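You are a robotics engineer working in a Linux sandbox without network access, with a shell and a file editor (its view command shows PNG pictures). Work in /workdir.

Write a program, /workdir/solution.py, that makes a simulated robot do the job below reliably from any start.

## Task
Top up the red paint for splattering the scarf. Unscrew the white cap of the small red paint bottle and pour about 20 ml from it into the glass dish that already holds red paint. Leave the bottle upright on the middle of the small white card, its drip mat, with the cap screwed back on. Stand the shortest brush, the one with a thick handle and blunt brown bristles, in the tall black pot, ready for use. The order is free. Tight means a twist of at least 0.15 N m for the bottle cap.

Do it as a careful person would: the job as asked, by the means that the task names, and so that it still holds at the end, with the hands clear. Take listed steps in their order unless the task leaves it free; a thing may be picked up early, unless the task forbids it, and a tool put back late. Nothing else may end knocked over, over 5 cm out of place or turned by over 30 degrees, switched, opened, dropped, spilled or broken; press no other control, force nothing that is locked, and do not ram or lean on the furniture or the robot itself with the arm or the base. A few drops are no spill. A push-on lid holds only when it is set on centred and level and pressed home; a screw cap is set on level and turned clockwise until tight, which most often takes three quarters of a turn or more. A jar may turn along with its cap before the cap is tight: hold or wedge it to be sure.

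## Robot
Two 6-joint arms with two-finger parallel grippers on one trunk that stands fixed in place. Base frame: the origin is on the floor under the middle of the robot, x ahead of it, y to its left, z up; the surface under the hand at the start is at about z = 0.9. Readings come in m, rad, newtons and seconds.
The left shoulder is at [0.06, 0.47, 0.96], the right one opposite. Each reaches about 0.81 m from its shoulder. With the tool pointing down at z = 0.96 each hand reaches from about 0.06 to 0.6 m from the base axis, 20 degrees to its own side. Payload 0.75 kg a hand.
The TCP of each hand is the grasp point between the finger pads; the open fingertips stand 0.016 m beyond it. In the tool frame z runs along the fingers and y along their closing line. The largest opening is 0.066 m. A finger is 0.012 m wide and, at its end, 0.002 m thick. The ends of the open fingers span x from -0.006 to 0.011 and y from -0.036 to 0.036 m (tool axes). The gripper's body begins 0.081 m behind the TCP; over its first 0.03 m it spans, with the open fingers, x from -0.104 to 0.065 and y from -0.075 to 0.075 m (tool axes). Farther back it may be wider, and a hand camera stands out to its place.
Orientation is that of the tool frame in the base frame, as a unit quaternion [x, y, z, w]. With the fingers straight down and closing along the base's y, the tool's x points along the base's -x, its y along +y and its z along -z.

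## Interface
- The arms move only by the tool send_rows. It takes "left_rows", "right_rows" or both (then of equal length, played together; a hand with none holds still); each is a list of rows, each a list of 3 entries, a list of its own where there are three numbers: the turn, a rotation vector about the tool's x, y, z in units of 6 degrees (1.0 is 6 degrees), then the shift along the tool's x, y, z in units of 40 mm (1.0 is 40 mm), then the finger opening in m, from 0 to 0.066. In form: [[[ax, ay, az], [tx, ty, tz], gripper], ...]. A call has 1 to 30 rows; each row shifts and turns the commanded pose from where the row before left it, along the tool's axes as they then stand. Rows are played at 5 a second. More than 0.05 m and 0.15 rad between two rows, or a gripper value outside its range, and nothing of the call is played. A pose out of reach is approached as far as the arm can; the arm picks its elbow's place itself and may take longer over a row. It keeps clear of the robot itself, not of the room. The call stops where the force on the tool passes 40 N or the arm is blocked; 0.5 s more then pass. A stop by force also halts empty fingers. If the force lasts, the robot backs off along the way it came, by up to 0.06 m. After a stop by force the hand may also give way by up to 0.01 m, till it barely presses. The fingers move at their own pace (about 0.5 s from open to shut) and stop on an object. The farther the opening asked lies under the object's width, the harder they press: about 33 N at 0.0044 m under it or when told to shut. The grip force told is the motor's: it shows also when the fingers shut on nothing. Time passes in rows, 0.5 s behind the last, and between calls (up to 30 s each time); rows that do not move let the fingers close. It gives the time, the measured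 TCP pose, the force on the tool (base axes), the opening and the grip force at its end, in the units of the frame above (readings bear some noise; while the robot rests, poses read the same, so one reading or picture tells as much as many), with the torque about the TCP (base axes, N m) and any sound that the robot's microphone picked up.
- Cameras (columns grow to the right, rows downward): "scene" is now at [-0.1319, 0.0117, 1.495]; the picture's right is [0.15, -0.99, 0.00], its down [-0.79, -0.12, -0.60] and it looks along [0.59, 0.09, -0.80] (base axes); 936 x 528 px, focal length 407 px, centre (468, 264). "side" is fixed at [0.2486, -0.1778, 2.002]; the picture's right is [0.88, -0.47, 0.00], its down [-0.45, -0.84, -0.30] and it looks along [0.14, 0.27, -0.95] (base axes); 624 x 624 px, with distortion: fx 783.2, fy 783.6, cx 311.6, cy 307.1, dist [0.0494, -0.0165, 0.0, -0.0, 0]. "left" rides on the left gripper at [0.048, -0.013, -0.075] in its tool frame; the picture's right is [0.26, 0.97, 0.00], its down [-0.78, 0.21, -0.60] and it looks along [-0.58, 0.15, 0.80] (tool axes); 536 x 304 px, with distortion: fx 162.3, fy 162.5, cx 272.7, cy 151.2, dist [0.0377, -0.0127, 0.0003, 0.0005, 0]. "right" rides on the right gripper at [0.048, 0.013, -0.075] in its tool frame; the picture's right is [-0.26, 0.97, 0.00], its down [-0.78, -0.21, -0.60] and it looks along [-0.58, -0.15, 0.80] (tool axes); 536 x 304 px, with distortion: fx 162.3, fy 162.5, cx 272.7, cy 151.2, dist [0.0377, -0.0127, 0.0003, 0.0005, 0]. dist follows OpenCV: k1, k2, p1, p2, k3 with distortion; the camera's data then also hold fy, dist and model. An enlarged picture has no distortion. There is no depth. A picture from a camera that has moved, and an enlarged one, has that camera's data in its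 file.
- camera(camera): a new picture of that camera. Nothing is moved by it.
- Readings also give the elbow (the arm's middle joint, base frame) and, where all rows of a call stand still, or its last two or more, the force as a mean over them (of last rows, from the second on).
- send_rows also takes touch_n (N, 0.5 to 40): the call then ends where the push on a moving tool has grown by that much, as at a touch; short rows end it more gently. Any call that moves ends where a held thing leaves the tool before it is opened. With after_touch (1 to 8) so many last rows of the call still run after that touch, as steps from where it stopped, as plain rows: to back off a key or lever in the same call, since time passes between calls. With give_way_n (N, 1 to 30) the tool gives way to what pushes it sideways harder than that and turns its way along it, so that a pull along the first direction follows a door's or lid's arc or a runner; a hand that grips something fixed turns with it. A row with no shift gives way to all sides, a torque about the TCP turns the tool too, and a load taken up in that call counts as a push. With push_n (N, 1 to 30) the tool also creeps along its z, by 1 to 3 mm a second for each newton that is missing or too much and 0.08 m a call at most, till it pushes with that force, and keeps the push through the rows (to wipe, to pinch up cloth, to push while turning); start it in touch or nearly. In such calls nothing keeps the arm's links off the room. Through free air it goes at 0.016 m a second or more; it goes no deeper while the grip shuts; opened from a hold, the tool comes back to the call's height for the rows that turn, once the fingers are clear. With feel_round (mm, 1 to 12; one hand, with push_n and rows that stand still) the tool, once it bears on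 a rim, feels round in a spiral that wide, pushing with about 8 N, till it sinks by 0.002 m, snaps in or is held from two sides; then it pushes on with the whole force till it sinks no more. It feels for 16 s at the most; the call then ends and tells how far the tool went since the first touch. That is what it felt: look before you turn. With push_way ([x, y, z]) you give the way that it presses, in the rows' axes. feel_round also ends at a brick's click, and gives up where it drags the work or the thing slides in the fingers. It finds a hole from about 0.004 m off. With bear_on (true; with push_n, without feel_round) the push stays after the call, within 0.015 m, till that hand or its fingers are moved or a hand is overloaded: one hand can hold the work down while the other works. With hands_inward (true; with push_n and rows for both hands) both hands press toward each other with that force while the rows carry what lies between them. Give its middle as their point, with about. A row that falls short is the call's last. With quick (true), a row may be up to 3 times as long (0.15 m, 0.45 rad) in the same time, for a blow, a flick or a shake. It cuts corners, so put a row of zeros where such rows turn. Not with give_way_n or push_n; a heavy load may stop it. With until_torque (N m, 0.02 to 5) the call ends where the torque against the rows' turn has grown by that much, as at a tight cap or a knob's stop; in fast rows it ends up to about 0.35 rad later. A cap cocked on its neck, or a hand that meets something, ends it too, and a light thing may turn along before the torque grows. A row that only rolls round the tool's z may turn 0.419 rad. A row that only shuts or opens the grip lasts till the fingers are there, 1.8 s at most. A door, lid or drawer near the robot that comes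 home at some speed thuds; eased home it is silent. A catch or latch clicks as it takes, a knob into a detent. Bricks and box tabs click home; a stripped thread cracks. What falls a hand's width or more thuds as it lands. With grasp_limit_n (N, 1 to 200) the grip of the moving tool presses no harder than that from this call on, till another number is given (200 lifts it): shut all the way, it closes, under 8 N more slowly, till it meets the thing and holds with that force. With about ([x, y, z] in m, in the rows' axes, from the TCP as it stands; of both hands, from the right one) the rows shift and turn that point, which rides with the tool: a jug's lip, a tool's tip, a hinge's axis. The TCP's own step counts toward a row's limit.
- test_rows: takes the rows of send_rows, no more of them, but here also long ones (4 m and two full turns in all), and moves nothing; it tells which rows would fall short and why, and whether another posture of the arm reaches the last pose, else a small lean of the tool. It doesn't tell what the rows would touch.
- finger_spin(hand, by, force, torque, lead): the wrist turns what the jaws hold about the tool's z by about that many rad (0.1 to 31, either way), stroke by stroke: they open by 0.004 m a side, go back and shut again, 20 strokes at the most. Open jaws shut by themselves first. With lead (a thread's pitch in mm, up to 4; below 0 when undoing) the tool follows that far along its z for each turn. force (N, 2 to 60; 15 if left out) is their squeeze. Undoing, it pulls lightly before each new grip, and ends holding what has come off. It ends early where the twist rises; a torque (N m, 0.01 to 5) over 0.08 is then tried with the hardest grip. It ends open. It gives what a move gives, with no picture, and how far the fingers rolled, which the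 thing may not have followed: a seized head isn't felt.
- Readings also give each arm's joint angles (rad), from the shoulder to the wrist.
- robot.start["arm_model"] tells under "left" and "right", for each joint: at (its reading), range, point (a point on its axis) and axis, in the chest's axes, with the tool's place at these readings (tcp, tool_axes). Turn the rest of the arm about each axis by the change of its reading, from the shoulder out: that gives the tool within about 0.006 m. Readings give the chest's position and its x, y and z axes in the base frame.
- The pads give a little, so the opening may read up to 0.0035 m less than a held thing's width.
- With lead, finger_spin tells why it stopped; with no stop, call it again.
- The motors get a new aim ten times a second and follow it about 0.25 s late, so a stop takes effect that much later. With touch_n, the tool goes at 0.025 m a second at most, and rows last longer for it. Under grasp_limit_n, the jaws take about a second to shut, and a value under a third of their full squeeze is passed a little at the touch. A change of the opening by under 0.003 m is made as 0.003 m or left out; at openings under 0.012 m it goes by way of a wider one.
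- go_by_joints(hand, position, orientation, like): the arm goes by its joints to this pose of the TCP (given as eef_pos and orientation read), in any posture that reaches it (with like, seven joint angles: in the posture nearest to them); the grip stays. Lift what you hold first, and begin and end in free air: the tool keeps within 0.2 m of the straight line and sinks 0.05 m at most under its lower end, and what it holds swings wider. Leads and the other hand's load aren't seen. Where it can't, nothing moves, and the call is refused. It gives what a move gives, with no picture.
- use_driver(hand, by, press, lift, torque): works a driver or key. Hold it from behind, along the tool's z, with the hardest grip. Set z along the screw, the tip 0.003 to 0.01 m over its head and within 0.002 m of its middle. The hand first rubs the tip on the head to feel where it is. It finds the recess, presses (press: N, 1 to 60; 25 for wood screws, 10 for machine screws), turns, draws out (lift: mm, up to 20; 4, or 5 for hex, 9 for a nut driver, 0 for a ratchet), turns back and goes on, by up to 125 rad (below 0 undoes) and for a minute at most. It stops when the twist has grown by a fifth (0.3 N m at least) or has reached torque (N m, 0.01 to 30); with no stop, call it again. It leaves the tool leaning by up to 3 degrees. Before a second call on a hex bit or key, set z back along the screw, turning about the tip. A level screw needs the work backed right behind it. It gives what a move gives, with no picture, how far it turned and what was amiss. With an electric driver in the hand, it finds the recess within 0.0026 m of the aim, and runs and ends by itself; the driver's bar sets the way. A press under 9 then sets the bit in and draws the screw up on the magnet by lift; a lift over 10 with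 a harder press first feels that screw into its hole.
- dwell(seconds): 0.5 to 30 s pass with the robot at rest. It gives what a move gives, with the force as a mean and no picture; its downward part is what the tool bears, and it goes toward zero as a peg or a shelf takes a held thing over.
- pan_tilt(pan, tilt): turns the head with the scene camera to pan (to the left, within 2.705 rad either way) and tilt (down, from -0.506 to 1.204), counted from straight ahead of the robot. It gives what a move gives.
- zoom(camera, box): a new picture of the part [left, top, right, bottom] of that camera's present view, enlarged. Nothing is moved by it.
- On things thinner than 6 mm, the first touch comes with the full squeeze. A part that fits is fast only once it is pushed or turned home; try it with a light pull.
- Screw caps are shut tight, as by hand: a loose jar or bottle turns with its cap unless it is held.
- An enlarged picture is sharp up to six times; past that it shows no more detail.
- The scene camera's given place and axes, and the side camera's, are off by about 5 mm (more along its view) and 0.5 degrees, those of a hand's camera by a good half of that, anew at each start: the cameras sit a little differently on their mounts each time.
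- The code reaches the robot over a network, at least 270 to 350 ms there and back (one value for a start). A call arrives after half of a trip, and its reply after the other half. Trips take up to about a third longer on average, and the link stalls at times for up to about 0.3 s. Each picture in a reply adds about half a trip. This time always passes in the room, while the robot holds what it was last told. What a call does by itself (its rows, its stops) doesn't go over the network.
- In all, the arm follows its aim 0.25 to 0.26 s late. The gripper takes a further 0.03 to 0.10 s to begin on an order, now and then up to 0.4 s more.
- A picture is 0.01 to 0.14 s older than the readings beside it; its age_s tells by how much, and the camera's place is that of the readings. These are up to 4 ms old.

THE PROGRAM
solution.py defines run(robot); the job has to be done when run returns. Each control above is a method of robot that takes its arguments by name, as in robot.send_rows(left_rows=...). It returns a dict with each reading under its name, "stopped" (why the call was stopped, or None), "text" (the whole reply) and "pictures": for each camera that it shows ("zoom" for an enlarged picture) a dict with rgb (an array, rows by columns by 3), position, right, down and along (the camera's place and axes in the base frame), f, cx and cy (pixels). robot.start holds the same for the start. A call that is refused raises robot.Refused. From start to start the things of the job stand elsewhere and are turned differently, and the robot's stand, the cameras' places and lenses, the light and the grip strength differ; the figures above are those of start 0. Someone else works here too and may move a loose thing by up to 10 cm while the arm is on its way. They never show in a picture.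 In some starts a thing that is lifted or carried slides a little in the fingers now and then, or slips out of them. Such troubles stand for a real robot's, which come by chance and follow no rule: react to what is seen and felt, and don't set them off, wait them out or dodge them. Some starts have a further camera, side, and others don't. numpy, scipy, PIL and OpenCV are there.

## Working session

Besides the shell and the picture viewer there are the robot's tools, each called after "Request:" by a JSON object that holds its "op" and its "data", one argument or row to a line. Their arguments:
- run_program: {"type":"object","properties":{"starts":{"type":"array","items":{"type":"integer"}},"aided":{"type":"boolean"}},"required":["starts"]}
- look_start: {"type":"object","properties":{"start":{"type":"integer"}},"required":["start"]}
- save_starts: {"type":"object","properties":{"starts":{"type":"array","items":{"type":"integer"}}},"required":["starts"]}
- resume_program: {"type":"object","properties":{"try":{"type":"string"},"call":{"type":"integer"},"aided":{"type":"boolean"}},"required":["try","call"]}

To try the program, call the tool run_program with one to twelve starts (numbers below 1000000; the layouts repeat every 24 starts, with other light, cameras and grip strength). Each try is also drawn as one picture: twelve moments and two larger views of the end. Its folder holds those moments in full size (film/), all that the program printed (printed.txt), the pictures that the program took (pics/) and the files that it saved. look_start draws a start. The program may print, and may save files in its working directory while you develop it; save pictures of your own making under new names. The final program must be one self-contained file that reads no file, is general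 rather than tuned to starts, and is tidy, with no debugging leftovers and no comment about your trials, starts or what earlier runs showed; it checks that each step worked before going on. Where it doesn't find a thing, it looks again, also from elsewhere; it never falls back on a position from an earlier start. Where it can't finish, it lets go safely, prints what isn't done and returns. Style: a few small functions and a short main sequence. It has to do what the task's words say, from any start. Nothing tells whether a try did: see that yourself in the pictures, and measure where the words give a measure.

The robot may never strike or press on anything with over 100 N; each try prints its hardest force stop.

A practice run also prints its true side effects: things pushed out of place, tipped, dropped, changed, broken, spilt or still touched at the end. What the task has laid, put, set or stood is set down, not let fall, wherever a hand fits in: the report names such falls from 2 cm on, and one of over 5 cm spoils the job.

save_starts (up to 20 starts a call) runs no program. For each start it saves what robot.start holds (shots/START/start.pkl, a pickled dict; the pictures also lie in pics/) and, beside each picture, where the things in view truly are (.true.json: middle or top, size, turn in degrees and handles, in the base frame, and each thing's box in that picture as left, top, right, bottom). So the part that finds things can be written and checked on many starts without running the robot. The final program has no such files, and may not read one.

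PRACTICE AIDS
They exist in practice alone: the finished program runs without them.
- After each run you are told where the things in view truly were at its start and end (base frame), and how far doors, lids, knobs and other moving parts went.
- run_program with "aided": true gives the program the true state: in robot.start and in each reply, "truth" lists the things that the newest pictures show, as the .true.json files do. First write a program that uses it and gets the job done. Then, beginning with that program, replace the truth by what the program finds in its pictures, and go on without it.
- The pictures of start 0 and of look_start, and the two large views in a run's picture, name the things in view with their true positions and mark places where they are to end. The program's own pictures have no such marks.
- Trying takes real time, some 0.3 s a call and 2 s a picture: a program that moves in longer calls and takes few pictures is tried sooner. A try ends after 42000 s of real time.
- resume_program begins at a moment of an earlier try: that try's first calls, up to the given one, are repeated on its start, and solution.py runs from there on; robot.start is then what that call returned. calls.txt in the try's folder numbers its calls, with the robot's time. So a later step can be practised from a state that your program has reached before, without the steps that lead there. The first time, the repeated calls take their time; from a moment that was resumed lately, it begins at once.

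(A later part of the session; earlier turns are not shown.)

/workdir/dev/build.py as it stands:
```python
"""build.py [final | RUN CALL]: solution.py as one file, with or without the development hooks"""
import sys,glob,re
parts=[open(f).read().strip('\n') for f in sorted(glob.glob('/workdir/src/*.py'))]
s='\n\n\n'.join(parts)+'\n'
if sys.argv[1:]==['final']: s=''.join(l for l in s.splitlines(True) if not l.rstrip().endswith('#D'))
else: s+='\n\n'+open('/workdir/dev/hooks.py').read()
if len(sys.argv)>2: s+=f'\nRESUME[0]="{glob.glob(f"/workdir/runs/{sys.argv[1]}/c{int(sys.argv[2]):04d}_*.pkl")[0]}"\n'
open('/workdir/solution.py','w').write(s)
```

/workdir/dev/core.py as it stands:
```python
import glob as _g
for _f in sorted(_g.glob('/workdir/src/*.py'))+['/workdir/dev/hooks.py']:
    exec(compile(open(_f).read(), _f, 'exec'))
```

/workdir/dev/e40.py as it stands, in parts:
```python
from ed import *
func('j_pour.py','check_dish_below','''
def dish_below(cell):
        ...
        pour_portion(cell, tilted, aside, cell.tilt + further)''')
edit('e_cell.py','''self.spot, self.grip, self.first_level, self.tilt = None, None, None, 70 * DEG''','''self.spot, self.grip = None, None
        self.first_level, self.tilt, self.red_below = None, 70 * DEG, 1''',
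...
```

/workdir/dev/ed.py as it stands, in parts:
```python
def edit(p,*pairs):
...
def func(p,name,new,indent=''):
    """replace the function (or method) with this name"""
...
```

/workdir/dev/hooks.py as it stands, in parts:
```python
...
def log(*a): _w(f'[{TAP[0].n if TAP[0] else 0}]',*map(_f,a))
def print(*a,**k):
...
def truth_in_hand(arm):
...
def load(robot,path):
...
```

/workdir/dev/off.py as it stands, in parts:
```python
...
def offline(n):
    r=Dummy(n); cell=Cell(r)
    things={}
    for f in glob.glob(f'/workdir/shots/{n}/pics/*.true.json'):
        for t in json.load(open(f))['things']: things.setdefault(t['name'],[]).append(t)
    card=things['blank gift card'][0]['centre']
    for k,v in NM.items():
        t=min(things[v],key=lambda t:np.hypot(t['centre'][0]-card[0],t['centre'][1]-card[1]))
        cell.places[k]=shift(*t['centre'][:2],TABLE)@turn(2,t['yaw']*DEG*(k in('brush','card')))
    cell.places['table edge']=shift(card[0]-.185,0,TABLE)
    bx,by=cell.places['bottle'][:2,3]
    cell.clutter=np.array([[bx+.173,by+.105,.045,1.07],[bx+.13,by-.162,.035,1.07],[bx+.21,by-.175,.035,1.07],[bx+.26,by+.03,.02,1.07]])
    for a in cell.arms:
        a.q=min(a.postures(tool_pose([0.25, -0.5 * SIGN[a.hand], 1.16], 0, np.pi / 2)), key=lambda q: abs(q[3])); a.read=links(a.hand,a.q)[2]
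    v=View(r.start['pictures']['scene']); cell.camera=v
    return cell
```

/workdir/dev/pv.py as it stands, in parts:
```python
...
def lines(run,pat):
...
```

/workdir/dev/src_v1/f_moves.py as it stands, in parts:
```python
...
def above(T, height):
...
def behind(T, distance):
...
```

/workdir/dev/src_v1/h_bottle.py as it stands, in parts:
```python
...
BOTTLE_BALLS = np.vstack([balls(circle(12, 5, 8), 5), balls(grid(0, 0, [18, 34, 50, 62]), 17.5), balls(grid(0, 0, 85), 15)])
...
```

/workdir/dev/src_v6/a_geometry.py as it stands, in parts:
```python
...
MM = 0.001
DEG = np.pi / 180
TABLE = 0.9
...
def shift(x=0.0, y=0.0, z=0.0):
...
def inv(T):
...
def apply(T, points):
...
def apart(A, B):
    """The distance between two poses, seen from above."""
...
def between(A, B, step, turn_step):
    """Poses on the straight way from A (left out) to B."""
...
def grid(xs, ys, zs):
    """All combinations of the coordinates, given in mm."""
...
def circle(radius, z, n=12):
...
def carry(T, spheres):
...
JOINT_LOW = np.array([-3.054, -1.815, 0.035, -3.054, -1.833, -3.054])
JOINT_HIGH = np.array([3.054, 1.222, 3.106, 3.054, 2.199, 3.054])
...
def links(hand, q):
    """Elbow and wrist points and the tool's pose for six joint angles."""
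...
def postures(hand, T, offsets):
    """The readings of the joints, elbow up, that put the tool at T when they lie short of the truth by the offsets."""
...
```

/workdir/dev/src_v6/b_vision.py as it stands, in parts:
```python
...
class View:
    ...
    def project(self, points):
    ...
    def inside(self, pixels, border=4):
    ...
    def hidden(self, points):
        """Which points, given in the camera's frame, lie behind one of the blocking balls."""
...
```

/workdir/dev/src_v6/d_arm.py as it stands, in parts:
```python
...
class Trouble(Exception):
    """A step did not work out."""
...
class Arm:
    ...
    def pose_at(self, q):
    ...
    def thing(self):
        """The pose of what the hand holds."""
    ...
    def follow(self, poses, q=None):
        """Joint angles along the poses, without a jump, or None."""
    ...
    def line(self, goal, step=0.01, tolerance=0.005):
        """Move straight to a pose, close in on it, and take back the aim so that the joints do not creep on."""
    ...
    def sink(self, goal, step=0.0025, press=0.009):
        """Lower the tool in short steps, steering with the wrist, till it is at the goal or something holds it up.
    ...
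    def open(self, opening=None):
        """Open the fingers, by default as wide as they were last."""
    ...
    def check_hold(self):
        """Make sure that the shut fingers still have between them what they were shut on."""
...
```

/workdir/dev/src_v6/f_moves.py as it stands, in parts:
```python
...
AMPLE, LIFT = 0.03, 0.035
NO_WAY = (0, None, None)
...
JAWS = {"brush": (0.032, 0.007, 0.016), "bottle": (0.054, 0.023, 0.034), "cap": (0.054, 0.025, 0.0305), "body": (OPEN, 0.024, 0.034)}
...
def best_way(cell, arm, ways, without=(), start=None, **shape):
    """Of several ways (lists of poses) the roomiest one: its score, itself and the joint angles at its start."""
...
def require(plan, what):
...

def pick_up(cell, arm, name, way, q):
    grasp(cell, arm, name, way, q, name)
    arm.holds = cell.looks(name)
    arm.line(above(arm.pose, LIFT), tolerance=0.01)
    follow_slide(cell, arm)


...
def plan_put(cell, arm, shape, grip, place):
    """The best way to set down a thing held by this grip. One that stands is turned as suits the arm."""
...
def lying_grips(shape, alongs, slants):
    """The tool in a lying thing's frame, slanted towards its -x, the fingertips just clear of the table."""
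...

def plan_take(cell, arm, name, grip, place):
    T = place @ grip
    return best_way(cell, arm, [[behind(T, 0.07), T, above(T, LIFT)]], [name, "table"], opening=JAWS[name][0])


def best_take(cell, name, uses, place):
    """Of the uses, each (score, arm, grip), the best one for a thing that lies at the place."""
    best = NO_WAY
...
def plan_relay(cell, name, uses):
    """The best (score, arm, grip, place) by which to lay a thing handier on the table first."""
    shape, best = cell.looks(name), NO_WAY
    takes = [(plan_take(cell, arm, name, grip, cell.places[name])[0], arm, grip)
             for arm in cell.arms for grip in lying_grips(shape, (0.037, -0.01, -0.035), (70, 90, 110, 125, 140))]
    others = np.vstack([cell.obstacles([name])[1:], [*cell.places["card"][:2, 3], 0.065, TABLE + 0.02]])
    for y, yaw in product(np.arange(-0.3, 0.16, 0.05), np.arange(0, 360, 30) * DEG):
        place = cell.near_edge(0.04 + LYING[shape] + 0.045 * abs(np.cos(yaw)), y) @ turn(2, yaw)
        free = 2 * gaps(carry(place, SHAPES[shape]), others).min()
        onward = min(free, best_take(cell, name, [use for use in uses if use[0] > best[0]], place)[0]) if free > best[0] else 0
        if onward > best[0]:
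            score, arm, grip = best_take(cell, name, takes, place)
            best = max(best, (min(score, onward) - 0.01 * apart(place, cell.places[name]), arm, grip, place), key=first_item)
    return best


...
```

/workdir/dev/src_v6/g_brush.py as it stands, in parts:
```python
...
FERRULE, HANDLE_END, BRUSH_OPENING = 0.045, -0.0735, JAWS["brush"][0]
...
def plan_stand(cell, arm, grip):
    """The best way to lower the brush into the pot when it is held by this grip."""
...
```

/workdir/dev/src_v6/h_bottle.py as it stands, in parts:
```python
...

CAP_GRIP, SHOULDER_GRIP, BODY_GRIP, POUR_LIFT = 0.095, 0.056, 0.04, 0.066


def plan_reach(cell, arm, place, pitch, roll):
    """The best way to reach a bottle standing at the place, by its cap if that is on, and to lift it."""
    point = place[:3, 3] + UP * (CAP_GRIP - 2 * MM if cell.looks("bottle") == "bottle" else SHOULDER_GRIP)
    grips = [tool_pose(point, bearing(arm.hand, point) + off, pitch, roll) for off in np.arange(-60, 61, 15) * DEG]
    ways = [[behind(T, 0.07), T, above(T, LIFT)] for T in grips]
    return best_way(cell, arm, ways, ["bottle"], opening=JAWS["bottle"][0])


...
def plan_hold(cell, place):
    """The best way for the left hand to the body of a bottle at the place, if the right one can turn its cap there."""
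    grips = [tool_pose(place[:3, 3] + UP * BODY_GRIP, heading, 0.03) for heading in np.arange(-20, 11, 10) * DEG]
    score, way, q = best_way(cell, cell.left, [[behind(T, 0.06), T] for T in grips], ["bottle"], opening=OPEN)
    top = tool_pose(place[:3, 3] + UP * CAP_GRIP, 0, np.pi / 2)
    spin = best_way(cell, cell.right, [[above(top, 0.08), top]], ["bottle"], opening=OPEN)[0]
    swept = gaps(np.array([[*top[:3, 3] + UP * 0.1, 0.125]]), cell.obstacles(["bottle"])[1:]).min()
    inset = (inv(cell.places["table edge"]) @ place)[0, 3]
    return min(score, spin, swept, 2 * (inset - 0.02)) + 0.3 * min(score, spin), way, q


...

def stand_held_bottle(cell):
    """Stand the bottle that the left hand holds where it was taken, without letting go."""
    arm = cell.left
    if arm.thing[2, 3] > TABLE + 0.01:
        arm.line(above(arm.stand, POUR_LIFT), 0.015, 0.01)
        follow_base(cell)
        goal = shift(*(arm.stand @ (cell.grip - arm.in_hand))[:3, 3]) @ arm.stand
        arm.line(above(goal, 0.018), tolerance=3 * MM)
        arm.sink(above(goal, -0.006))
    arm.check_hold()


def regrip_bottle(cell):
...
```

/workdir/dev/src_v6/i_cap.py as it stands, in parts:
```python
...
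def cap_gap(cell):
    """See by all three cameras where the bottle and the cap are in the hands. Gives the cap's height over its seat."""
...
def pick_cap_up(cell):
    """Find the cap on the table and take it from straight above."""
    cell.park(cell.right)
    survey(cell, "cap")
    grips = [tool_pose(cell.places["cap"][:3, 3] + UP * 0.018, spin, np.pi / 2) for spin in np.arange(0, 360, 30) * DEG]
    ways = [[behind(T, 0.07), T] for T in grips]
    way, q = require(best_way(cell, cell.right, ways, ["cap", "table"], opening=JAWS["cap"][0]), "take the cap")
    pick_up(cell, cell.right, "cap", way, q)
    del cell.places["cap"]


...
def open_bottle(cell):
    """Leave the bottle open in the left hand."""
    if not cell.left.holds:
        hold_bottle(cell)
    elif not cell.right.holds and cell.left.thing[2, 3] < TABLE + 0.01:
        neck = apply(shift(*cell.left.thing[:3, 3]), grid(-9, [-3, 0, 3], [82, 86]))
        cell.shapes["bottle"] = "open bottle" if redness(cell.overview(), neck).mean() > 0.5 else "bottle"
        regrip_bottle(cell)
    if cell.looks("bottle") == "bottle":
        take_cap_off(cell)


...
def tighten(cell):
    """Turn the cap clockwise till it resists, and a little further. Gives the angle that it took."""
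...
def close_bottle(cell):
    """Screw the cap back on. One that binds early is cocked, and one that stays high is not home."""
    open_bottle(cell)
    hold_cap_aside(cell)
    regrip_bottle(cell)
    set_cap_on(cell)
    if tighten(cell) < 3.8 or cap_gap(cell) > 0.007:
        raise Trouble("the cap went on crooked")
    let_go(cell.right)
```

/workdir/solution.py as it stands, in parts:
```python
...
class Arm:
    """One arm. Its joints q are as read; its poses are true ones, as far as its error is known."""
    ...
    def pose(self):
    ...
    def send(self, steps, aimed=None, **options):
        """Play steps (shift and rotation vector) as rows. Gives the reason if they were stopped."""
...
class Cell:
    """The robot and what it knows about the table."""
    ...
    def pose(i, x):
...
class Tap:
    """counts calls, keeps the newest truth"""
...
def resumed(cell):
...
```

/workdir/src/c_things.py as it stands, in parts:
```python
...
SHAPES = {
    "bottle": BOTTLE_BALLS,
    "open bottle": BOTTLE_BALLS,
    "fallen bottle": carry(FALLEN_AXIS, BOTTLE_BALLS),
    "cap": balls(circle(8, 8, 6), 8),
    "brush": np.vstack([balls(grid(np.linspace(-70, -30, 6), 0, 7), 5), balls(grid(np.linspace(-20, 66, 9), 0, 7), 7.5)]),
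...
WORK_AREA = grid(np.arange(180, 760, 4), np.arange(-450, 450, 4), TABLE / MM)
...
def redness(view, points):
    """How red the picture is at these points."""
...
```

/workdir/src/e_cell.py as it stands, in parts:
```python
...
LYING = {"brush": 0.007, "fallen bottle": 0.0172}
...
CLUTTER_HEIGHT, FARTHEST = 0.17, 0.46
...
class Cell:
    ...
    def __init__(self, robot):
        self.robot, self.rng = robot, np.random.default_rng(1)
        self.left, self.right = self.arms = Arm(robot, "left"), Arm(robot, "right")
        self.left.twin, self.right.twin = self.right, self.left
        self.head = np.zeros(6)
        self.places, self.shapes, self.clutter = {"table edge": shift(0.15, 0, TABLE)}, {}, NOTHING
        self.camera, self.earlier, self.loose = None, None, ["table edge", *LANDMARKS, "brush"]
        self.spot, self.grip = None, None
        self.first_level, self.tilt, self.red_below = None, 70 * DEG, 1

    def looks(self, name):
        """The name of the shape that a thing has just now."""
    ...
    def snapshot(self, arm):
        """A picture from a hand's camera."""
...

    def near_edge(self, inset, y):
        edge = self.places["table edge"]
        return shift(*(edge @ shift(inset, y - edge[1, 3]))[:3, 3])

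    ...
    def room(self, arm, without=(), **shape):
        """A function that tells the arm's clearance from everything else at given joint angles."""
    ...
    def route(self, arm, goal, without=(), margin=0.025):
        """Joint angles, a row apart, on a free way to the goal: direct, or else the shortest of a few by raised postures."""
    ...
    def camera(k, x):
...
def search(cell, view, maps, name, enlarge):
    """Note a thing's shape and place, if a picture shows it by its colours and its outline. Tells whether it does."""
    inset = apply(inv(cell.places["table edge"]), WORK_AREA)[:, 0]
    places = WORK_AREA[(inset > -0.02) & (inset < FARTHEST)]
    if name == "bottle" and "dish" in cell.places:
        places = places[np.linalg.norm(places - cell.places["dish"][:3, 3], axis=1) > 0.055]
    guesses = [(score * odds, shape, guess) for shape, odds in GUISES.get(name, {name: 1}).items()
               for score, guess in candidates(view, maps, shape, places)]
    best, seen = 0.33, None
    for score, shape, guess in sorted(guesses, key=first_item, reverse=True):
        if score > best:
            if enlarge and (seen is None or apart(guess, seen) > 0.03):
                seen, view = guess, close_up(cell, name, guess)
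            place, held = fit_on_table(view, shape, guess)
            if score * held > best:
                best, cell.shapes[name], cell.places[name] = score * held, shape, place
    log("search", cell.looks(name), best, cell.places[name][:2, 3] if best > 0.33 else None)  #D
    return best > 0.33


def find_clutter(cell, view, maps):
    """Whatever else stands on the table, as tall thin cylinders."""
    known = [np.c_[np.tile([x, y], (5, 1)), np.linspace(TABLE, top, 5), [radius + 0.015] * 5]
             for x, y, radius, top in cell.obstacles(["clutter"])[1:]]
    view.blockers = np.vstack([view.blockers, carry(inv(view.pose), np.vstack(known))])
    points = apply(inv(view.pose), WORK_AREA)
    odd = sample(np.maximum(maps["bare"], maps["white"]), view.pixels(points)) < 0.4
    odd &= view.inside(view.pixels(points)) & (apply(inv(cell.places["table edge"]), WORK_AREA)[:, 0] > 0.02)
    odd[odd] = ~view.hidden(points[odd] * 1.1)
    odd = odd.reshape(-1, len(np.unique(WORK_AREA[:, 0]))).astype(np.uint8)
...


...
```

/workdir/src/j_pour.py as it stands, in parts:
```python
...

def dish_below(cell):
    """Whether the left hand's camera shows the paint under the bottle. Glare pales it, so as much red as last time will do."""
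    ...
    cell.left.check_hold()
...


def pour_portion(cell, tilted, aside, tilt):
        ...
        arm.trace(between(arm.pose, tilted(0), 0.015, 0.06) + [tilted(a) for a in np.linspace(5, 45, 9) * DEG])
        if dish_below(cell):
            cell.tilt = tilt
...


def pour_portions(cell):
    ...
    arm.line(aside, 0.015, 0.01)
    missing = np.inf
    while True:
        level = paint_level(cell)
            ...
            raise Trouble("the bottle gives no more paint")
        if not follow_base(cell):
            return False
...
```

View /workdir/dev/m.png

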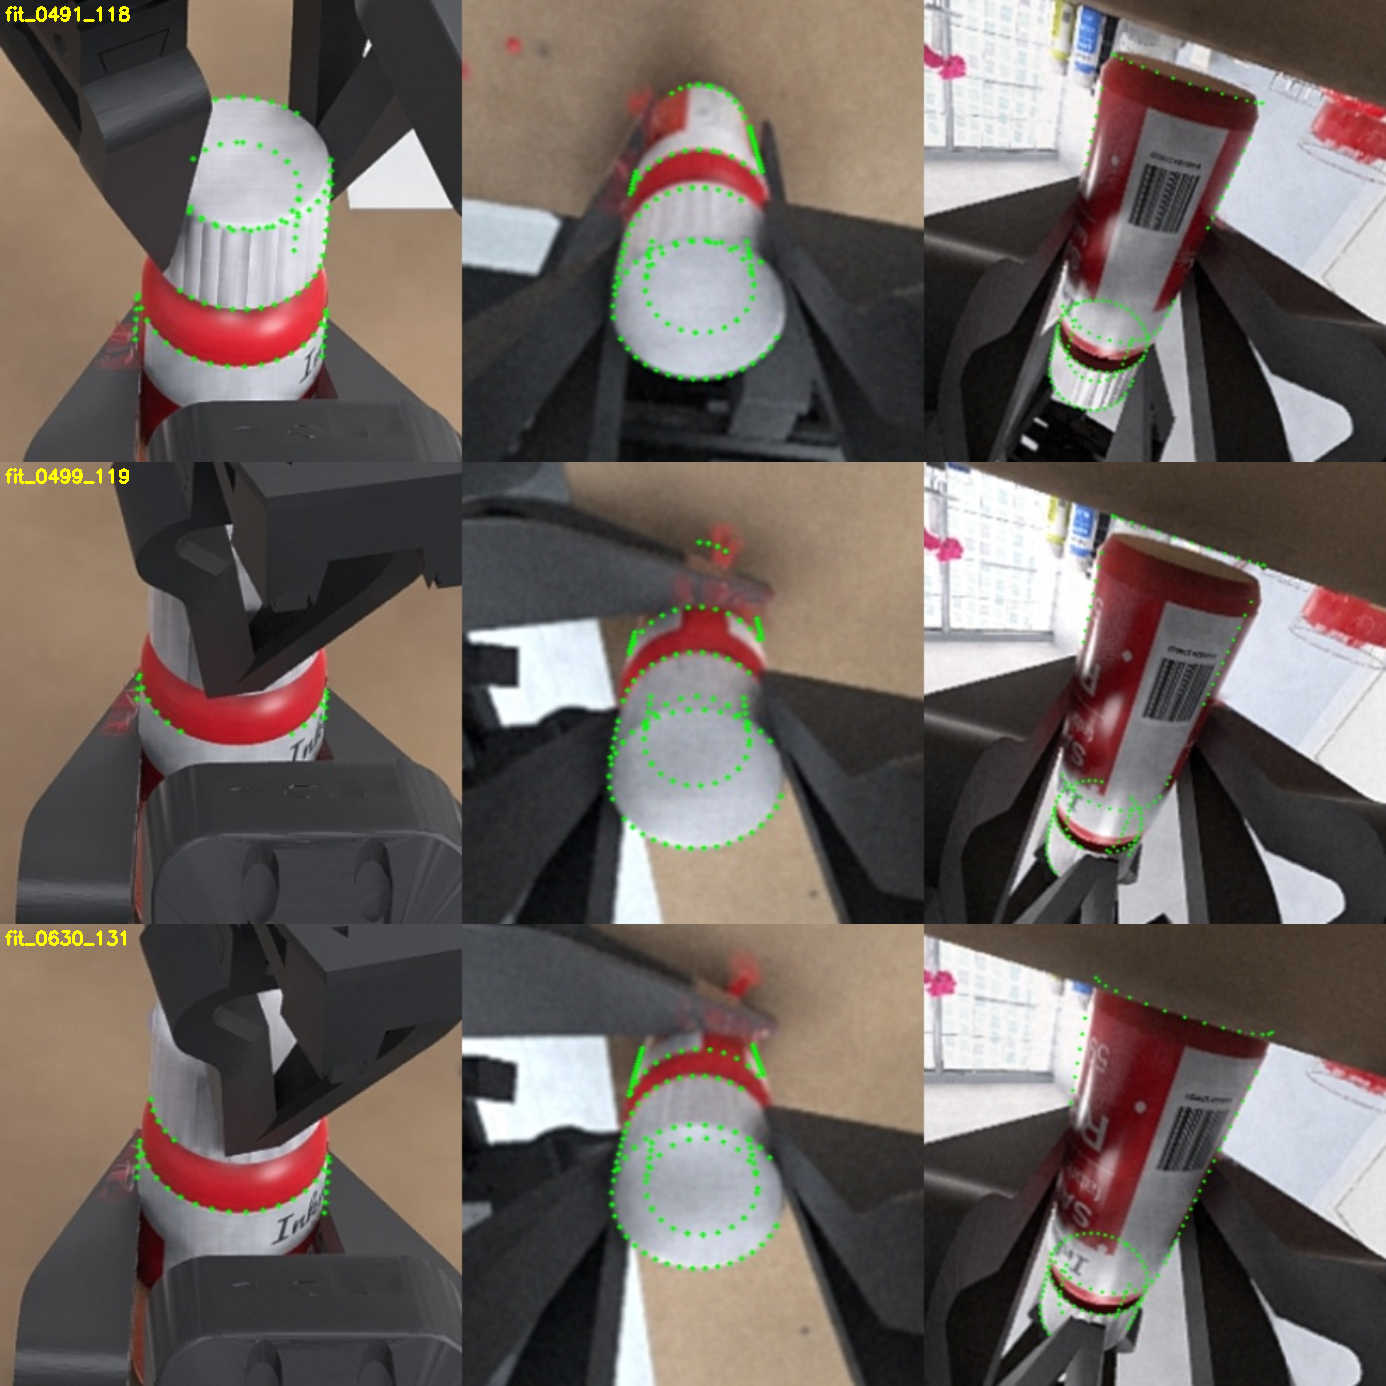

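```bash
cd /workdir/dev; cat > t41.py <<'E'
from pv import *
for run in sorted(p.split('/')[-1] for n in ('037','040','042') for p in glob.glob(f'/workdir/runs/{n}_start*')):
    fs=sorted(glob.glob(f'/workdir/runs/{run}/c*.pkl')); t=pickle.load(open(fs[-1],'rb'))[3]
    print(run,fs[-1].split('/')[-1],t['bottle cap']['centre'],t['bottle cap']['tilt'],t['paint bottle']['centre'],t['paint bottle']['tilt'],[x[1][8:] for x in lines(run,'tighten')][-1:], {k:v for k,v in t['bottle cap'].items() if k not in('centre','tilt','name','box','size','yaw')})
E
python t41.py; cat > t42.py <<'E'
"""how far loads swing out on their routes"""
from off import *
import sys
def load_inset(cell,arm,q):
    return apply(inv(cell.places['table edge'])@arm.pose_at(q)@arm.in_hand,SHAPES[arm.holds][:,:3]).mean(0)
def at(arm,q): arm.q=q; arm.read=links(arm.hand,q)[2]
def report(cell,arm,q,w,what):
    path=cell.route(arm,q,w); P=np.array([load_inset(cell,arm,p) for p in [arm.q]+path])/MM
    print(f'   {what} {arm.hand} rows {len(path)} inset start {P[0,0]:.0f} min {P[:,0].min():.0f} end {P[-1,0]:.0f} top {P[:,2].max():.0f}',flush=True)
def lifted(cell,arm,name,grip):
    way,q=require(plan_take(cell,arm,name,grip,cell.places[name]),'t'); at(arm,arm.follow([T for a,b in zip(way,way[1:]) for T in between(a,b,.03,.2)],q)[-1]); arm.holds=name; arm.in_hand=inv(grip); arm.opening=.013
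def one(n):
    cell=offline(n); print('start',n); home=[a.q for a in cell.arms]
    grips = lying_grips("brush", [FERRULE], (55, 66, 78, 90))
    uses = [(plan_stand(cell,arm, grip)[0], arm, grip) for arm in cell.arms for grip in grips]
    direct = best_take(cell, 'brush', uses, cell.places['brush'])
    relay = plan_relay(cell, 'brush', uses) if direct[0] < 0.02 else NO_WAY
    print('   plans',round(direct[0],4),round(relay[0],4))
    if relay[0] > max(1.2 * direct[0], 0):
        arm=relay[1]; lifted(cell,arm,'brush',relay[2]); way,q=require(plan_put(cell,arm,'brush',relay[2],relay[3]),'p'); report(cell,arm,q,['brush'],'relay')
        arm.holds=None; [at(a,h) for a,h in zip(cell.arms,home)]; cell.places['brush']=relay[3]
        direct = best_take(cell, 'brush', uses, cell.places['brush'])
    arm=direct[1]; lifted(cell,arm,'brush',direct[2]); way,q=require(plan_stand(cell,arm,direct[2]),'s'); report(cell,arm,q,['brush'],'to pot')
for n in map(int,sys.argv[1:]): one(n)
E
(python t42.py 0 1 2 3 4 5 > o1.txt 2>&1 &) ; time python t42.py 6 7 11 12 13 18 > o2.txt 2>&1; sleep 20; cat o1.txt o2.txt
```

```text
037_start24 c0494_place_bottle.pkl [0.272, -0.157, 0.988] 0 [0.272, -0.157, 0.947] 0 ['4.744 0.5696 True'] {'foot_top_z': [0.977, 0.999]}
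037_start25 c0486_place_bottle.pkl [0.274, -0.042, 0.988] 0 [0.274, -0.042, 0.947] 0 ['4.737 0.568 True'] {'foot_top_z': [0.977, 0.999]}
037_start26 c0877_place_bottle.pkl [0.273, -0.02, 0.988] 0 [0.273, -0.02, 0.947] 0 ['4.714 0.5302 True'] {'foot_top_z': [0.977, 0.999]}
037_start27 c0580_place_bottle.pkl [0.264, -0.031, 0.988] 0 [0.264, -0.031, 0.947] 0 ['5.151 0.3066 True'] {'foot_top_z': [0.977, 0.999]}
037_start28 c0935_place_bottle.pkl [0.262, -0.062, 0.988] 0 [0.262, -0.062, 0.947] 0 ['4.787 0.6449 True'] {'foot_top_z': [0.977, 0.999]}
037_start29 c0464_place_bottle.pkl [0.274, -0.04, 0.988] 0 [0.274, -0.04, 0.947] 0 ['10.17 0.4259 True'] {'foot_top_z': [0.977, 0.999]}
040_start30 c0515_place_bottle.pkl [0.275, -0.042, 0.988] 0 [0.275, -0.042, 0.947] 0 ['4.794 0.54 True'] {'foot_top_z': [0.977, 0.999]}
040_start31 c0472_place_bottle.pkl [0.323, -0.088, 0.988] 0 [0.323, -0.088, 0.947] 0 ['4.729 0.4101 True'] {'foot_top_z': [0.977, 0.999]}
040_start32 c0447_place_bottle.pkl [0.272, -0.039, 0.988] 0 [0.272, -0.039, 0.947] 0 ['4.746 0.4472 True'] {'foot_top_z': [0.977, 0.999]}
040_start33 c0545_place_bottle.pkl [0.506, -0.139, 0.989] 0 [0.506, -0.139, 0.948] 0 ['7.428 0.4021 True'] {'foot_top_z': [0.978, 1.0]}
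040_start34 c0531_place_bottle.pkl [0.275, -0.047, 0.988] 0 [0.275, -0.047, 0.947] 0 ['8.88 0.4905 True'] {'foot_top_z': [0.977, 0.999]}
040_start35 c0497_place_bottle.pkl [0.279, -0.043, 0.988] 0 [0.279, -0.043, 0.947] 0 ['6.523 0.5333 True'] {'foot_top_z': [0.977, 0.999]}
040_start36 c0497_place_bottle.pkl [0.371, -0.103, 0.988] 0 [0.371, -0.103, 0.947] 0 ['4.749 0.5328 True'] {'foot_top_z': [0.977, 0.999]}
040_start37 c0511_place_bottle.pkl [0.278, -0.043, 0.988] 0 [0.278, -0.043, 0.947] 0 ['4.742 0.6485 True'] {'foot_top_z': [0.977, 0.999]}
040_start38 c0475_place_bottle.pkl [0.275, -0.069, 0.988] 0 [0.275, -0.069, 0.947] 0 ['5.014 0.4472 True'] {'foot_top_z': [0.977, 0.999]}
040_start39 c0440_place_bottle.pkl [0.278, -0.036, 0.988] 0 [0.278, -0.036, 0.947] 0 ['4.751 0.6007 True'] {'foot_top_z': [0.977, 0.999]}
040_start40 c0483_place_bottle.pkl [0.274, -0.155, 0.988] 0 [0.274, -0.155, 0.947] 0 ['4.745 0.6669 True'] {'foot_top_z': [0.977, 0.999]}
040_start41 c0577_place_bottle.pkl [0.281, -0.066, 0.988] 0 [0.281, -0.066, 0.947] 0 ['4.756 0.5684 True'] {'foot_top_z': [0.977, 0.999]}
042_start42 c0560_place_bottle.pkl [0.265, -0.041, 0.988] 0 [0.265, -0.041, 0.947] 0 ['4.876 0.6767 True'] {'foot_top_z': [0.977, 0.999]}
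042_start43 c0461_place_bottle.pkl [0.271, -0.044, 0.988] 0 [0.271, -0.044, 0.947] 0 ['8.995 0.2519 True'] {'foot_top_z': [0.977, 0.999]}
042_start44 c0642_place_bottle.pkl [0.321, -0.066, 0.988] 0 [0.321, -0.066, 0.947] 0 ['4.763 0.3149 True'] {'foot_top_z': [0.977, 0.999]}
042_start45 c0480_place_bottle.pkl [0.33, -0.061, 0.988] 0 [0.33, -0.061, 0.947] 0 ['4.74 0.5157 True'] {'foot_top_z': [0.977, 0.999]}
042_start46 c0657_place_bottle.pkl [0.323, -0.086, 0.988] 0 [0.323, -0.086, 0.947] 0 ['4.74 0.4448 True'] {'foot_top_z': [0.977, 0.999]}
042_start47 c0436_place_bottle.pkl [0.28, -0.039, 0.988] 0 [0.28, -0.039, 0.947] 0 ['4.733 0.6667 True'] {'foot_top_z': [0.977, 0.999]}
042_start48 c0525_place_bottle.pkl [0.274, -0.16, 0.988] 0 [0.274, -0.16, 0.947] 0 ['4.844 0.6978 True'] {'foot_top_z': [0.977, 0.999]}
042_start49 c0477_place_bottle.pkl [0.276, -0.063, 0.988] 0 [0.276, -0.063, 0.947] 0 ['4.736 0.4306 True'] {'foot_top_z': [0.977, 0.999]}
042_start50 c0541_place_bottle.pkl [0.271, -0.04, 0.988] 0 [0.271, -0.04, 0.947] 0 ['4.754 0.3736 True'] {'foot_top_z': [0.977, 0.999]}
042_start51 c0478_place_bottle.pkl [0.271, -0.038, 0.988] 0 [0.271, -0.038, 0.947] 0 ['4.756 0.4908 True'] {'foot_top_z': [0.977, 0.999]}
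042_start52 c0466_place_bottle.pkl [0.271, -0.059, 0.988] 0 [0.271, -0.059, 0.947] 0 ['4.84 0.2723 True'] {'foot_top_z': [0.977, 0.999]}
042_start53 c0444_place_bottle.pkl [0.273, -0.042, 0.988] 0 [0.273, -0.042, 0.947] 0 ['4.75 0.2494 True'] {'foot_top_z': [0.977, 0.999]}
start 0
   plans 0.0149 0.026
   relay left rows 28 inset start 33 min 12 end 47 top 43
   to pot right rows 34 inset start 47 min 31 end 211 top 218
start 1
   plans 0 0.0262
   relay right rows 12 inset start 95 min 90 end 91 top 42
   to pot right rows 45 inset start 91 min 57 end 207 top 315
start 2
   plans 0.0251 0
   to pot right rows 36 inset start 64 min 64 end 220 top 392
start 3
   plans 0.0076 0.0257
   relay right rows 22 inset start 144 min 53 end 91 top 238
   to pot right rows 38 inset start 91 min 91 end 252 top 385
start 4
   plans 0.0191 0.0263
   relay right rows 8 inset start 86 min 73 end 73 top 42
   to pot right rows 31 inset start 73 min 73 end 245 top 235
start 5
   plans 0.0211 0
   to pot right rows 39 inset start 46 min 46 end 378 top 377
start 6
   plans 0.0136 0.0258
   relay right rows 15 inset start 65 min 65 end 91 top 42
   to pot right rows 50 inset start 91 min 91 end 205 top 337
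start 7
   plans 0.016 0.0262
   relay right rows 11 inset start 79 min 73 end 73 top 42
   to pot right rows 35 inset start 73 min 73 end 244 top 236
start 11
   plans 0.0063 0.0131
   relay right rows 17 inset start 71 min 66 end 66 top 42
   to pot left rows 47 inset start 66 min 66 end 362 top 248
start 12
   plans 0.016 0.0261
   relay right rows 24 inset start 36 min 36 end 47 top 42
   to pot right rows 37 inset start 47 min 47 end 236 top 343
start 13
   plans 0.0136 0.026
   relay left rows 28 inset start 77 min 77 end 98 top 62
   to pot right rows 45 inset start 98 min 98 end 241 top 404
start 18
   plans 0.016 0.0261
   relay left rows 20 inset start 66 min 66 end 91 top 76
   to pot right rows 43 inset start 91 min 91 end 246 top 384
real	0m27.184s
user	0m26.828s
sys	0m0.085s
```

```bash
cd /workdir/dev; cat > e41.py <<'E'
from ed import *
func('h_bottle.py','follow_base','''
def base_slide(arm, view):
    """How far the held bottle lies up its axis from where it is thought to be, by where its red begins. None if that is out of view."""
    heights = np.arange(-40, 24, 0.5)
    red = redness(view, apply(arm.thing, grid(0, 0, heights))[:, None] + circle(5, 0, 6) @ arm.thing[:3, :3].T).mean(1)
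    steps = [red[i:i + 10].mean() - red[i - 16:i].mean() for i in range(16, len(red) - 10)]
    log("slide", heights[16 + np.argmax(steps)], max(steps))  #D
    return heights[16 + np.argmax(steps)] * MM if max(steps) > 0.55 else None


def follow_base(cell):
    """See how far the held bottle has slid along its axis. Tells whether it is still well held."""
    arm = cell.left
    slide = base_slide(arm, cell.snapshot(arm))
    arm.check_hold()
    arm.in_hand = arm.in_hand @ shift(z=(arm.in_hand - cell.grip)[0, 3] - OUT_OF_VIEW if slide is None else slide)
    down, _, outwards = (arm.in_hand - cell.grip)[:3, 3]
    log("base", down / MM, outwards / MM, arm.opening, truth_in_hand(arm))  #D
    return abs(down) < 0.011 and outwards > -0.005
''')
func('h_bottle.py','stand_held_bottle','''
def stand_held_bottle(cell):
    """Stand the bottle that the left hand holds where it was taken, without letting go."""
    arm = cell.left
    if arm.thing[2, 3] > TABLE + 0.015:
        arm.line(above(arm.stand, POUR_LIFT), 0.015, 0.01)
        follow_base(cell)
        arm.line(above(shift(*(arm.stand @ (cell.grip - arm.in_hand))[:3, 3]) @ arm.stand, 0.018), tolerance=3 * MM)
    if arm.thing[2, 3] > TABLE + 0.004:
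        arm.sink(above(shift(*(arm.stand @ (cell.grip - arm.in_hand))[:3, 3]) @ arm.stand, -0.006))
    arm.check_hold()
''')
edit('h_bottle.py','''CAP_GRIP, SHOULDER_GRIP, BODY_GRIP, POUR_LIFT = 0.095, 0.056, 0.04, 0.066
''','''CAP_GRIP, SHOULDER_GRIP, BODY_GRIP, POUR_LIFT = 0.095, 0.056, 0.04, 0.066
# About so far the held bottle has slid down when its base no longer shows in the hand's camera.
OUT_OF_VIEW = 0.024
''')
func('j_pour.py','dish_below','''
def ready_to_pour(cell):
    """Whether the left hand's camera shows paint under the bottle, and the bottle where it was in the fingers.

    Both were seen to be right a moment ago, so what looks amiss twice running is put down to the light.
    """
    arm = cell.left
    view = cell.snapshot(arm)
    arm.check_hold()
    view.blockers = np.vstack([view.blockers, carry(inv(view.pose) @ arm.thing, BOTTLE_BALLS + [0, 0, 0, 3 * MM])])
    paint = apply(cell.places["dish"], np.vstack([circle(radius, z) for radius in (12, 24) for z in (4, 8)]))
    paint = paint[view.inside(view.project(paint)) & ~view.hidden(apply(inv(view.pose), paint))]
    slide, before = base_slide(arm, view), cell.amiss
    cell.amiss = len(paint) > 8 and redness(view, paint).mean() < 0.3, slide is None or abs(slide) > 0.005
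    log("ready", len(paint), len(paint) and redness(view, paint).mean(), slide, cell.amiss)  #D
    return not any(cell.amiss) or cell.amiss == before
''')
edit('j_pour.py','if dish_below(cell):','if ready_to_pour(cell):','''    missing = np.inf
''','''    missing, cell.amiss = np.inf, None
''')
edit('e_cell.py','self.first_level, self.tilt, self.red_below = None, 70 * DEG, 1','self.first_level, self.tilt, self.amiss = None, 70 * DEG, None')
edit('i_cap.py','if tighten(cell) < 3.8 or cap_gap(cell) > 0.007:','if tighten(cell) < 3.8 or cap_gap(cell) > 0.012:')

edit('e_cell.py','''    def near_edge(self, inset, y):''','''    def inset(self, points):
        """How far points lie inside the table's edge."""
        return apply(inv(self.places["table edge"]), points)[..., 0]

    def near_edge(self, inset, y):''',
'''    inset = apply(inv(cell.places["table edge"]), WORK_AREA)[:, 0]
    places = WORK_AREA[(inset > -0.02) & (inset < FARTHEST)]
''','''    places = WORK_AREA[(cell.inset(WORK_AREA) > -0.02) & (cell.inset(WORK_AREA) < FARTHEST)]
''','(apply(inv(cell.places["table edge"]), WORK_AREA)[:, 0] > 0.02)','(cell.inset(WORK_AREA) > 0.02)')
edit('h_bottle.py','''    inset = (inv(cell.places["table edge"]) @ place)[0, 3]
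    return min(score, spin, swept, 2 * (inset - 0.02))''','''    return min(score, spin, swept, 2 * (cell.inset(place[:3, 3]) - 0.02))''')
func('e_cell.py','route','''
    def exposure(self, arm, path):
        """The length of a way, counted manifold where it takes a load high or near the table's edge."""
        if not arm.holds:
            return len(path)
        load = np.array([apply(arm.pose_at(q) @ arm.in_hand, SHAPES[arm.holds][:, :3].mean(0)) for q in path])
        return (1 + ((load[:, 2] - TABLE) / 0.1) ** 2 * (1 + np.maximum(0.15 - self.inset(load), 0) / 0.03)).sum()

    def route(self, arm, goal, without=(), margin=0.025):
        """Joint angles, a row apart, on a free way to the goal: direct, or the least exposed of some by raised postures."""
        clearance = self.room(arm, without)

        def leg(a, b):
            n = int(np.ceil(max(abs(b - a) @ [0.7, 0.7, 0.45, 0.15, 0.2, 0] / 0.04, abs(b - a).sum() / 0.13, 1)))
            return list(np.linspace(a, b, n + 1)[1:])

        def raised(q):
            return q + self.rng.uniform(0.3, 1.2) * self.rng.normal([0, -0.2, -0.1, 0, 0, 0], [0.15, 0.25, 0.25, 0.3, 0.3, 0.3])
        ends = [(arm.pose_at(q)[:3, 3], clearance(q)) for q in (arm.q, goal)]

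        def free(q):
            point = arm.pose_at(q)[:3, 3]
            need = min(margin, *(max(gap, 0) * 0.8 + 0.1 * np.linalg.norm(point - end) - 2 * MM for end, gap in ends))
            return (q > JOINT_LOW).all() and (q < JOINT_HIGH).all() and q[2] > 0.4 and point[0] > 0.1 and clearance(q) > need
        best, least = None, np.inf
        for attempt in range(600):
            vias = [[], [raised((arm.q + goal) / 2)], [raised(arm.q), raised(goal)]][attempt and 1 + attempt % 2]
            stops = [arm.q, *vias, goal]
            path = [q for a, b in zip(stops, stops[1:]) for q in leg(a, b)]
            if self.exposure(arm, path) < least and all(free(q) for q in vias + path[::4] + path):
                best, least = path, self.exposure(arm, path)
            if best and (attempt == 0 or attempt > (400 if arm.holds else 40)):
                break
        if not best:
            raise Trouble(f"the {arm.hand} arm finds no free way")
        return best
''','    ')
edit('f_moves.py','''    arm.line(above(arm.pose, LIFT), tolerance=0.01)
''','''    arm.line(way[-1] @ inv(way[1]) @ arm.pose, tolerance=0.01)
''','''def pick_up(cell, arm, name, way, q):
''','''def pick_up(cell, arm, name, way, q):
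    """Grasp a thing on the way and lift it to the way's end."""
''')
func('f_moves.py','plan_take','''
def plan_take(cell, arm, name, grip, place):
    """The way to take a lying thing. One that juts out over the table's edge is lifted inwards."""
    T, jut = place @ grip, 0.01 - cell.inset(apply(place, SHAPES[cell.looks(name)][:, :3])).min()
    way = [behind(T, 0.07), T, shift(np.clip(2 * jut, 0, 0.07), 0, LIFT) @ T]
    return best_way(cell, arm, [way], [name, "table"], opening=JAWS[name][0])
''')
edit('f_moves.py','''    for y, yaw in product(np.arange(-0.3, 0.16, 0.05), np.arange(0, 360, 30) * DEG):
        place = cell.near_edge(0.04 + LYING[shape]''','''    for inset, y, yaw in product((0.04, 0.08), np.arange(-0.3, 0.16, 0.05), np.arange(0, 360, 30) * DEG):
        place = cell.near_edge(inset + LYING[shape]''','''            best = max(best, (min(score, onward) - 0.01 * apart(place, cell.places[name]), arm, grip, place), key=first_item)''',
'''            score = min(score, onward) * (1 - 2 * (0.08 - inset)) - 0.01 * apart(place, cell.places[name])
            best = max(best, (score, arm, grip, place), key=first_item)''')
edit('i_cap.py','ways = [[behind(T, 0.07), T] for T in grips]','ways = [[behind(T, 0.07), T, above(T, LIFT)] for T in grips]')
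E
python e41.py; (python t42.py 0 1 2 3 4 5 > o1.txt 2>&1 &) ; time python t42.py 6 7 11 12 13 18 > o2.txt 2>&1; sleep 20; cat o1.txt o2.txt
```

```text
start 0
   plans 0.0149 0.0256
   relay left rows 26 inset start 33 min 27 end 87 top 42
   to pot right rows 31 inset start 87 min 87 end 211 top 228
start 1
   plans 0 0.0259
   relay right rows 31 inset start 95 min 87 end 87 top 87
   to pot right rows 35 inset start 87 min 87 end 211 top 222
start 2
   plans 0.0251 0
   to pot right rows 27 inset start 64 min 64 end 220 top 224
start 3
   plans 0.0076 0.0257
   relay right rows 29 inset start 144 min 95 end 106 top 69
   to pot right rows 26 inset start 106 min 106 end 248 top 217
start 4
   plans 0.0191 0.0262
   relay right rows 6 inset start 86 min 86 end 87 top 42
   to pot right rows 29 inset start 87 min 87 end 245 top 222
start 5
   plans 0.0211 0
   to pot right rows 47 inset start 46 min 46 end 378 top 229
start 6
   plans 0.0136 0.0251
   relay left rows 25 inset start 65 min 37 end 87 top 42
   to pot right rows 30 inset start 87 min 87 end 202 top 222
start 7
   plans 0.016 0.0263
   relay right rows 7 inset start 79 min 79 end 87 top 42
   to pot right rows 30 inset start 87 min 87 end 244 top 222
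start 11
   plans 0.0063 0.0131
   relay right rows 21 inset start 71 min 71 end 87 top 42
   to pot left rows 40 inset start 87 min 87 end 362 top 228
start 12
   plans 0.016 0.0256
   relay right rows 25 inset start 36 min 20 end 87 top 42
   to pot right rows 25 inset start 87 min 87 end 236 top 218
start 13
   plans 0.0136 0.0258
   relay right rows 23 inset start 77 min 77 end 87 top 42
   to pot right rows 27 inset start 87 min 87 end 237 top 226
start 18
   plans 0.016 0.026
   relay right rows 30 inset start 66 min 32 end 87 top 43
   to pot right rows 26 inset start 87 min 87 end 242 top 236
real	0m45.534s
user	0m44.486s
sys	0m0.103s
```

```bash
cd /workdir/dev; cat > e42.py <<'E'
from ed import *
func('h_bottle.py','stand_held_bottle','''
def lifted(arm):
    return arm.thing[2, 3] > TABLE + 0.015


def stand_held_bottle(cell):
    """Stand the bottle that the left hand holds where it was taken, without letting go."""
    def standing(height):
        return shift(*(arm.stand @ (cell.grip - arm.in_hand))[:3, 3]) @ above(arm.stand, height)
    arm = cell.left
    if lifted(arm):
        arm.line(above(arm.stand, POUR_LIFT), 0.015, 0.01)
        follow_base(cell)
        arm.line(standing(0.018), tolerance=3 * MM)
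    if arm.thing[2, 3] > TABLE + 0.004:
        arm.sink(standing(-0.006))
    arm.check_hold()
''')
edit('i_cap.py','cell.left.thing[2, 3] < TABLE + 0.01:','not lifted(cell.left):')
E
python e42.py; cd ..; python dev/build.py 042_start44 309; cat >> solution.py <<'E'


def run(robot):
    cell=resumed(Cell(Tap(robot))); FIRST[0]=None
    attempt(cell,pour)
E
```

```text
(no output)
```

Request:
{"op": "resume_program", "data": {
  "try": "042_start44",
  "call": 309,
  "aided": true
}}

```text
start 44: the program ran to its end; ended at 765 s after 93 calls; force stops 0; side effects: red bottle is still touched; red bottle/cap is still touched; picture: runs/043_start44/film.png
truly, at the start (base frame, m): paint bottle middle [0.551, -0.15, 0.948], turned -90.0 degrees; red paint dish middle [0.471, 0.089, 0.918], turned 86.0 degrees; blank gift card middle [0.475, -0.14, 0.9], turned 0.0 degrees; stencil brush middle [0.406, -0.352, 0.907], turned -90.0 degrees; brush pot middle [0.495, -0.258, 0.962], turned -4.0 degrees; bottle cap middle [0.552, -0.15, 0.988], turned -90.0 degrees
truly, at the end (base frame, m): paint bottle middle [0.466, 0.258, 1.015], turned 8.0 degrees; red paint dish middle [0.471, 0.089, 0.918], turned 86.0 degrees; blank gift card middle [0.475, -0.14, 0.9], turned 0.0 degrees; stencil brush middle [0.505, -0.249, 0.98], turned 59.0 degrees; brush pot middle [0.495, -0.258, 0.962], turned -4.0 degrees; bottle cap middle [0.349, -0.463, 0.926], turned -82.0 degrees; test sheet middle [0.71, 0.21, 0.9], its own corners [[0.61, 0.362, 0.9], [0.6, 0.065, 0.9], [0.81, 0.058, 0.9], [0.82, 0.354, 0.902]], 100% lying open; yellow paint dish middle [0.681, -0.312, 0.918], turned 70.0 degrees; water glass middle [0.724, -0.045, 0.98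], turned -90.0 degrees; black paint dish middle [0.762, -0.325, 0.918], turned 30.0 degrees
```

```bash
cd /workdir; grep -v "line " runs/043_start44/log.txt | cut -c1-200; python dev/build.py 042_start42 180; cat >> solution.py <<'E'


def run(robot):
    cell=resumed(Cell(Tap(robot))); FIRST[0]=None
    attempt(cell,stand_brush,2)
E
```

```text
== c0309_pour call 309 t None
[319] search dish 0.7766 [0.472 0.089]
[319] pour plan 0.01134 0.03297 [ 0. 70.]
[322] level 0.8837 [[16.9 14.11] [24.1 4.702] [27.9 9.068]]
[322] poured 0
[324] slide -20 0
[324] base 23.99 -0.7686 0.0286 [true [18.7  0.3 -1.6] 2]
[328] slide -27 0.1225
[328] base 24 -0.7683 0.0286 [true [18.8  0.8 -2.8] 1]
[341] sink left 11.45 [-0.543 -0.884  0.075] n=9 (0.4 0.8 10.3) (0.5 0.6 8.1) (0.4 -0.0 6.6) (0.3 -0.3 6.6) (0.0 -0.5 6.7) (0.0 -0.4 6.7) (-0.1 -0.1 6.8)
[343] regrip [-0.9 -2. ] [-0.1 -2.1] 0.7414 [[0.331 -0.063 0.947] 10 0]
[350] regripped 0.0293
[354] search dish 0.8165 [0.472 0.089]
[354] pour plan 0.01133 0.03296 [ 0. 70.]
[357] level 0.907 [[16.9 13.99] [24.2 4.707] [27.9 9.029]]
[357] poured 0.04108
[359] slide 1.5 0.9479
[359] base -1.499 -0.04281 0.0293 [true [-6.3 -0.1  0.3] 2]
[362] slide -2 0.8726
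[362] ready 47 0.86 -0.002 [False False]
[364] tilt 73 [-0.5  2.9 -0.3 -6.4 -1.3 -0.4] [[0.452 0.038 0.962] -10 73]
[366] level 0.907 [[16.9 13.96] [24.1 4.659] [27.9 9.028]]
[366] poured 0.05723
[368] slide -0.5 0.9453
[368] base -0.9996 -0.02854 0.0293 [true [-6.1  0.5 -0.5] 2]
[371] slide -1 0.8668
[371] ready 46 0.8832 -0.001 [False False]
[373] tilt 79 [-1.   1.3 -0.3 -3.2  1.6  7.5] [[0.452 0.038 0.965] -14 79]
[375] level 0.907 [[16.9 13.99] [24.1 4.67] [27.9 9.042]]
[375] poured 0.04112
[377] slide 0.5 0.9411
[377] base -1.499 -0.04281 0.0293 [true [-6.2  0.1 -0.2] 1]
[380] slide -1.5 0.8779
[380] ready 43 0.8746 -0.0015 [False False]
[382] tilt 85 [-2.6  2.7 -0.6 -5.1  0.6  0.2] [[0.452 0.04 0.967] -18 85]
[384] level 0.8837 [[18.3 14.17] [24.2 4.592] [27.9 9.01]]
[384] poured 4.291
[386] slide 0 0.9483
[386] base -1.499 -0.04281 0.0293 [true [-6.7  0.8 -0.7] 1]
[389] slide -2 0.8673
[389] ready 46 0.8645 -0.002 [False False]
[391] tilt 91 [-2.8  2.5 -0.9 -4.7  3.5  0.2] [[0.453 0.04 0.971] -21 91]
[393] level 0.907 [[21.7 14.58] [27.8 8.976]]
[393] poured 14.75
[395] slide 0 0.9445
[395] base -1.499 -0.6142 0.0291 [true [-6.3  0.3 -0.2] 1]
[398] slide -1.5 0.8598
[398] ready 45 0.8764 -0.0015 [False False]
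[400] tilt 92.9 [-3.4  2.3 -0.6 -3.1 -2.4 -3.8] [[0.453 0.041 0.972] -22 93]
[402] level 0.907 [[23.3 14.72] [27.8 8.971]]
[402] poured 19.81
```

Request:
{"op": "resume_program", "data": {
  "try": "042_start42",
  "call": 180,
  "aided": true
}}

```text
start 42: the program ran to its end; ended at 457 s after 61 calls; force stops 0; side effects: none; picture: runs/044_start42/film.png
truly, at the start (base frame, m): paint bottle middle [0.501, 0.0, 0.948], turned -90.0 degrees; red paint dish middle [0.392, 0.15, 0.918], turned 113.0 degrees; blank gift card middle [0.425, 0.01, 0.9], turned 0.0 degrees; stencil brush middle [0.306, -0.052, 0.907], turned 90.0 degrees; brush pot middle [0.478, -0.153, 0.962], turned 17.0 degrees
truly, at the end (base frame, m): paint bottle middle [0.501, 0.0, 0.948], turned -90.0 degrees; red paint dish middle [0.392, 0.15, 0.918], turned 113.0 degrees; blank gift card middle [0.425, 0.01, 0.9], turned 0.0 degrees; stencil brush middle [0.485, -0.146, 0.978], turned 38.0 degrees; brush pot middle [0.478, -0.153, 0.962], turned 17.0 degrees
```

```bash
cd /workdir; grep -v "search [tcpd]" runs/044_start42/log.txt | cut -c1-200
```

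```text
== c0180_stand_brush call 180 t None
[183] in pot [ 5.3  9.3 21.  24.1 25.3 26.2]
[189] search bottle 0.8844 [0.502 0.001]
[191] search brush 0.8702 [ 0.278 -0.   ]
[191] lying plans brush 0.02665 0
[196] look brush [[[ 0.231 -0.906] 0.8636]]
[202] line right [ 0.4  0.9 -1.6]
[204] look brush [[[ 0.342 -0.083] 0.8095]]
[214] line right [ 1.3 -0.1  4.9]
[215] grasp brush right 0.0131 31.5
[217] line right [ 1.8 -1.   4.4]
[220] held brush [   8.     0.3    0.7   -3.5 -400.     7.7] 0.7011 [true [38.3  1.7 41.4] 48]
[224] held brush [-5.4  0.3  4.5 -4.9 83.9  7.1] 0.8452 [true [39.   2.5 39.8] 74]
[228] line right [-0.4 -1.5 -1. ]
[232] line right [-0.1  2.1  0.6]
[234] line right [ 0.716 -0.103 -0.794]
[237] line right [ 0.4 -0.2 -3.7]
[241] in pot [ 11.5  26.   41.8  81.8  90.9 100.9]
```

```bash
cd /workdir; cat > dev/exp_capdrop.py <<'E'


_play=Arm.play; DROP=[DROPROW]
def play(self,path,boost=1.0):
    if self.holds=='cap' and DROP and len(path)>8 and abs(path[-1]-path[0]).max()>.3:
        k=DROP.pop(); _play(self,path[:k]); self.grip=0.036; _play(self,path[k:k+3]); self.grip=0.0; self.send(np.zeros((2,6)))
        log('DROPPED at',self.pose[:3,3]); raise Trouble('injected drop')
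    return _play(self,path,boost)
Arm.play=play
E
python dev/build.py 042_start43 283; sed 's/DROPROW/7/' dev/exp_capdrop.py >> solution.py
```

```text
(no output)
```

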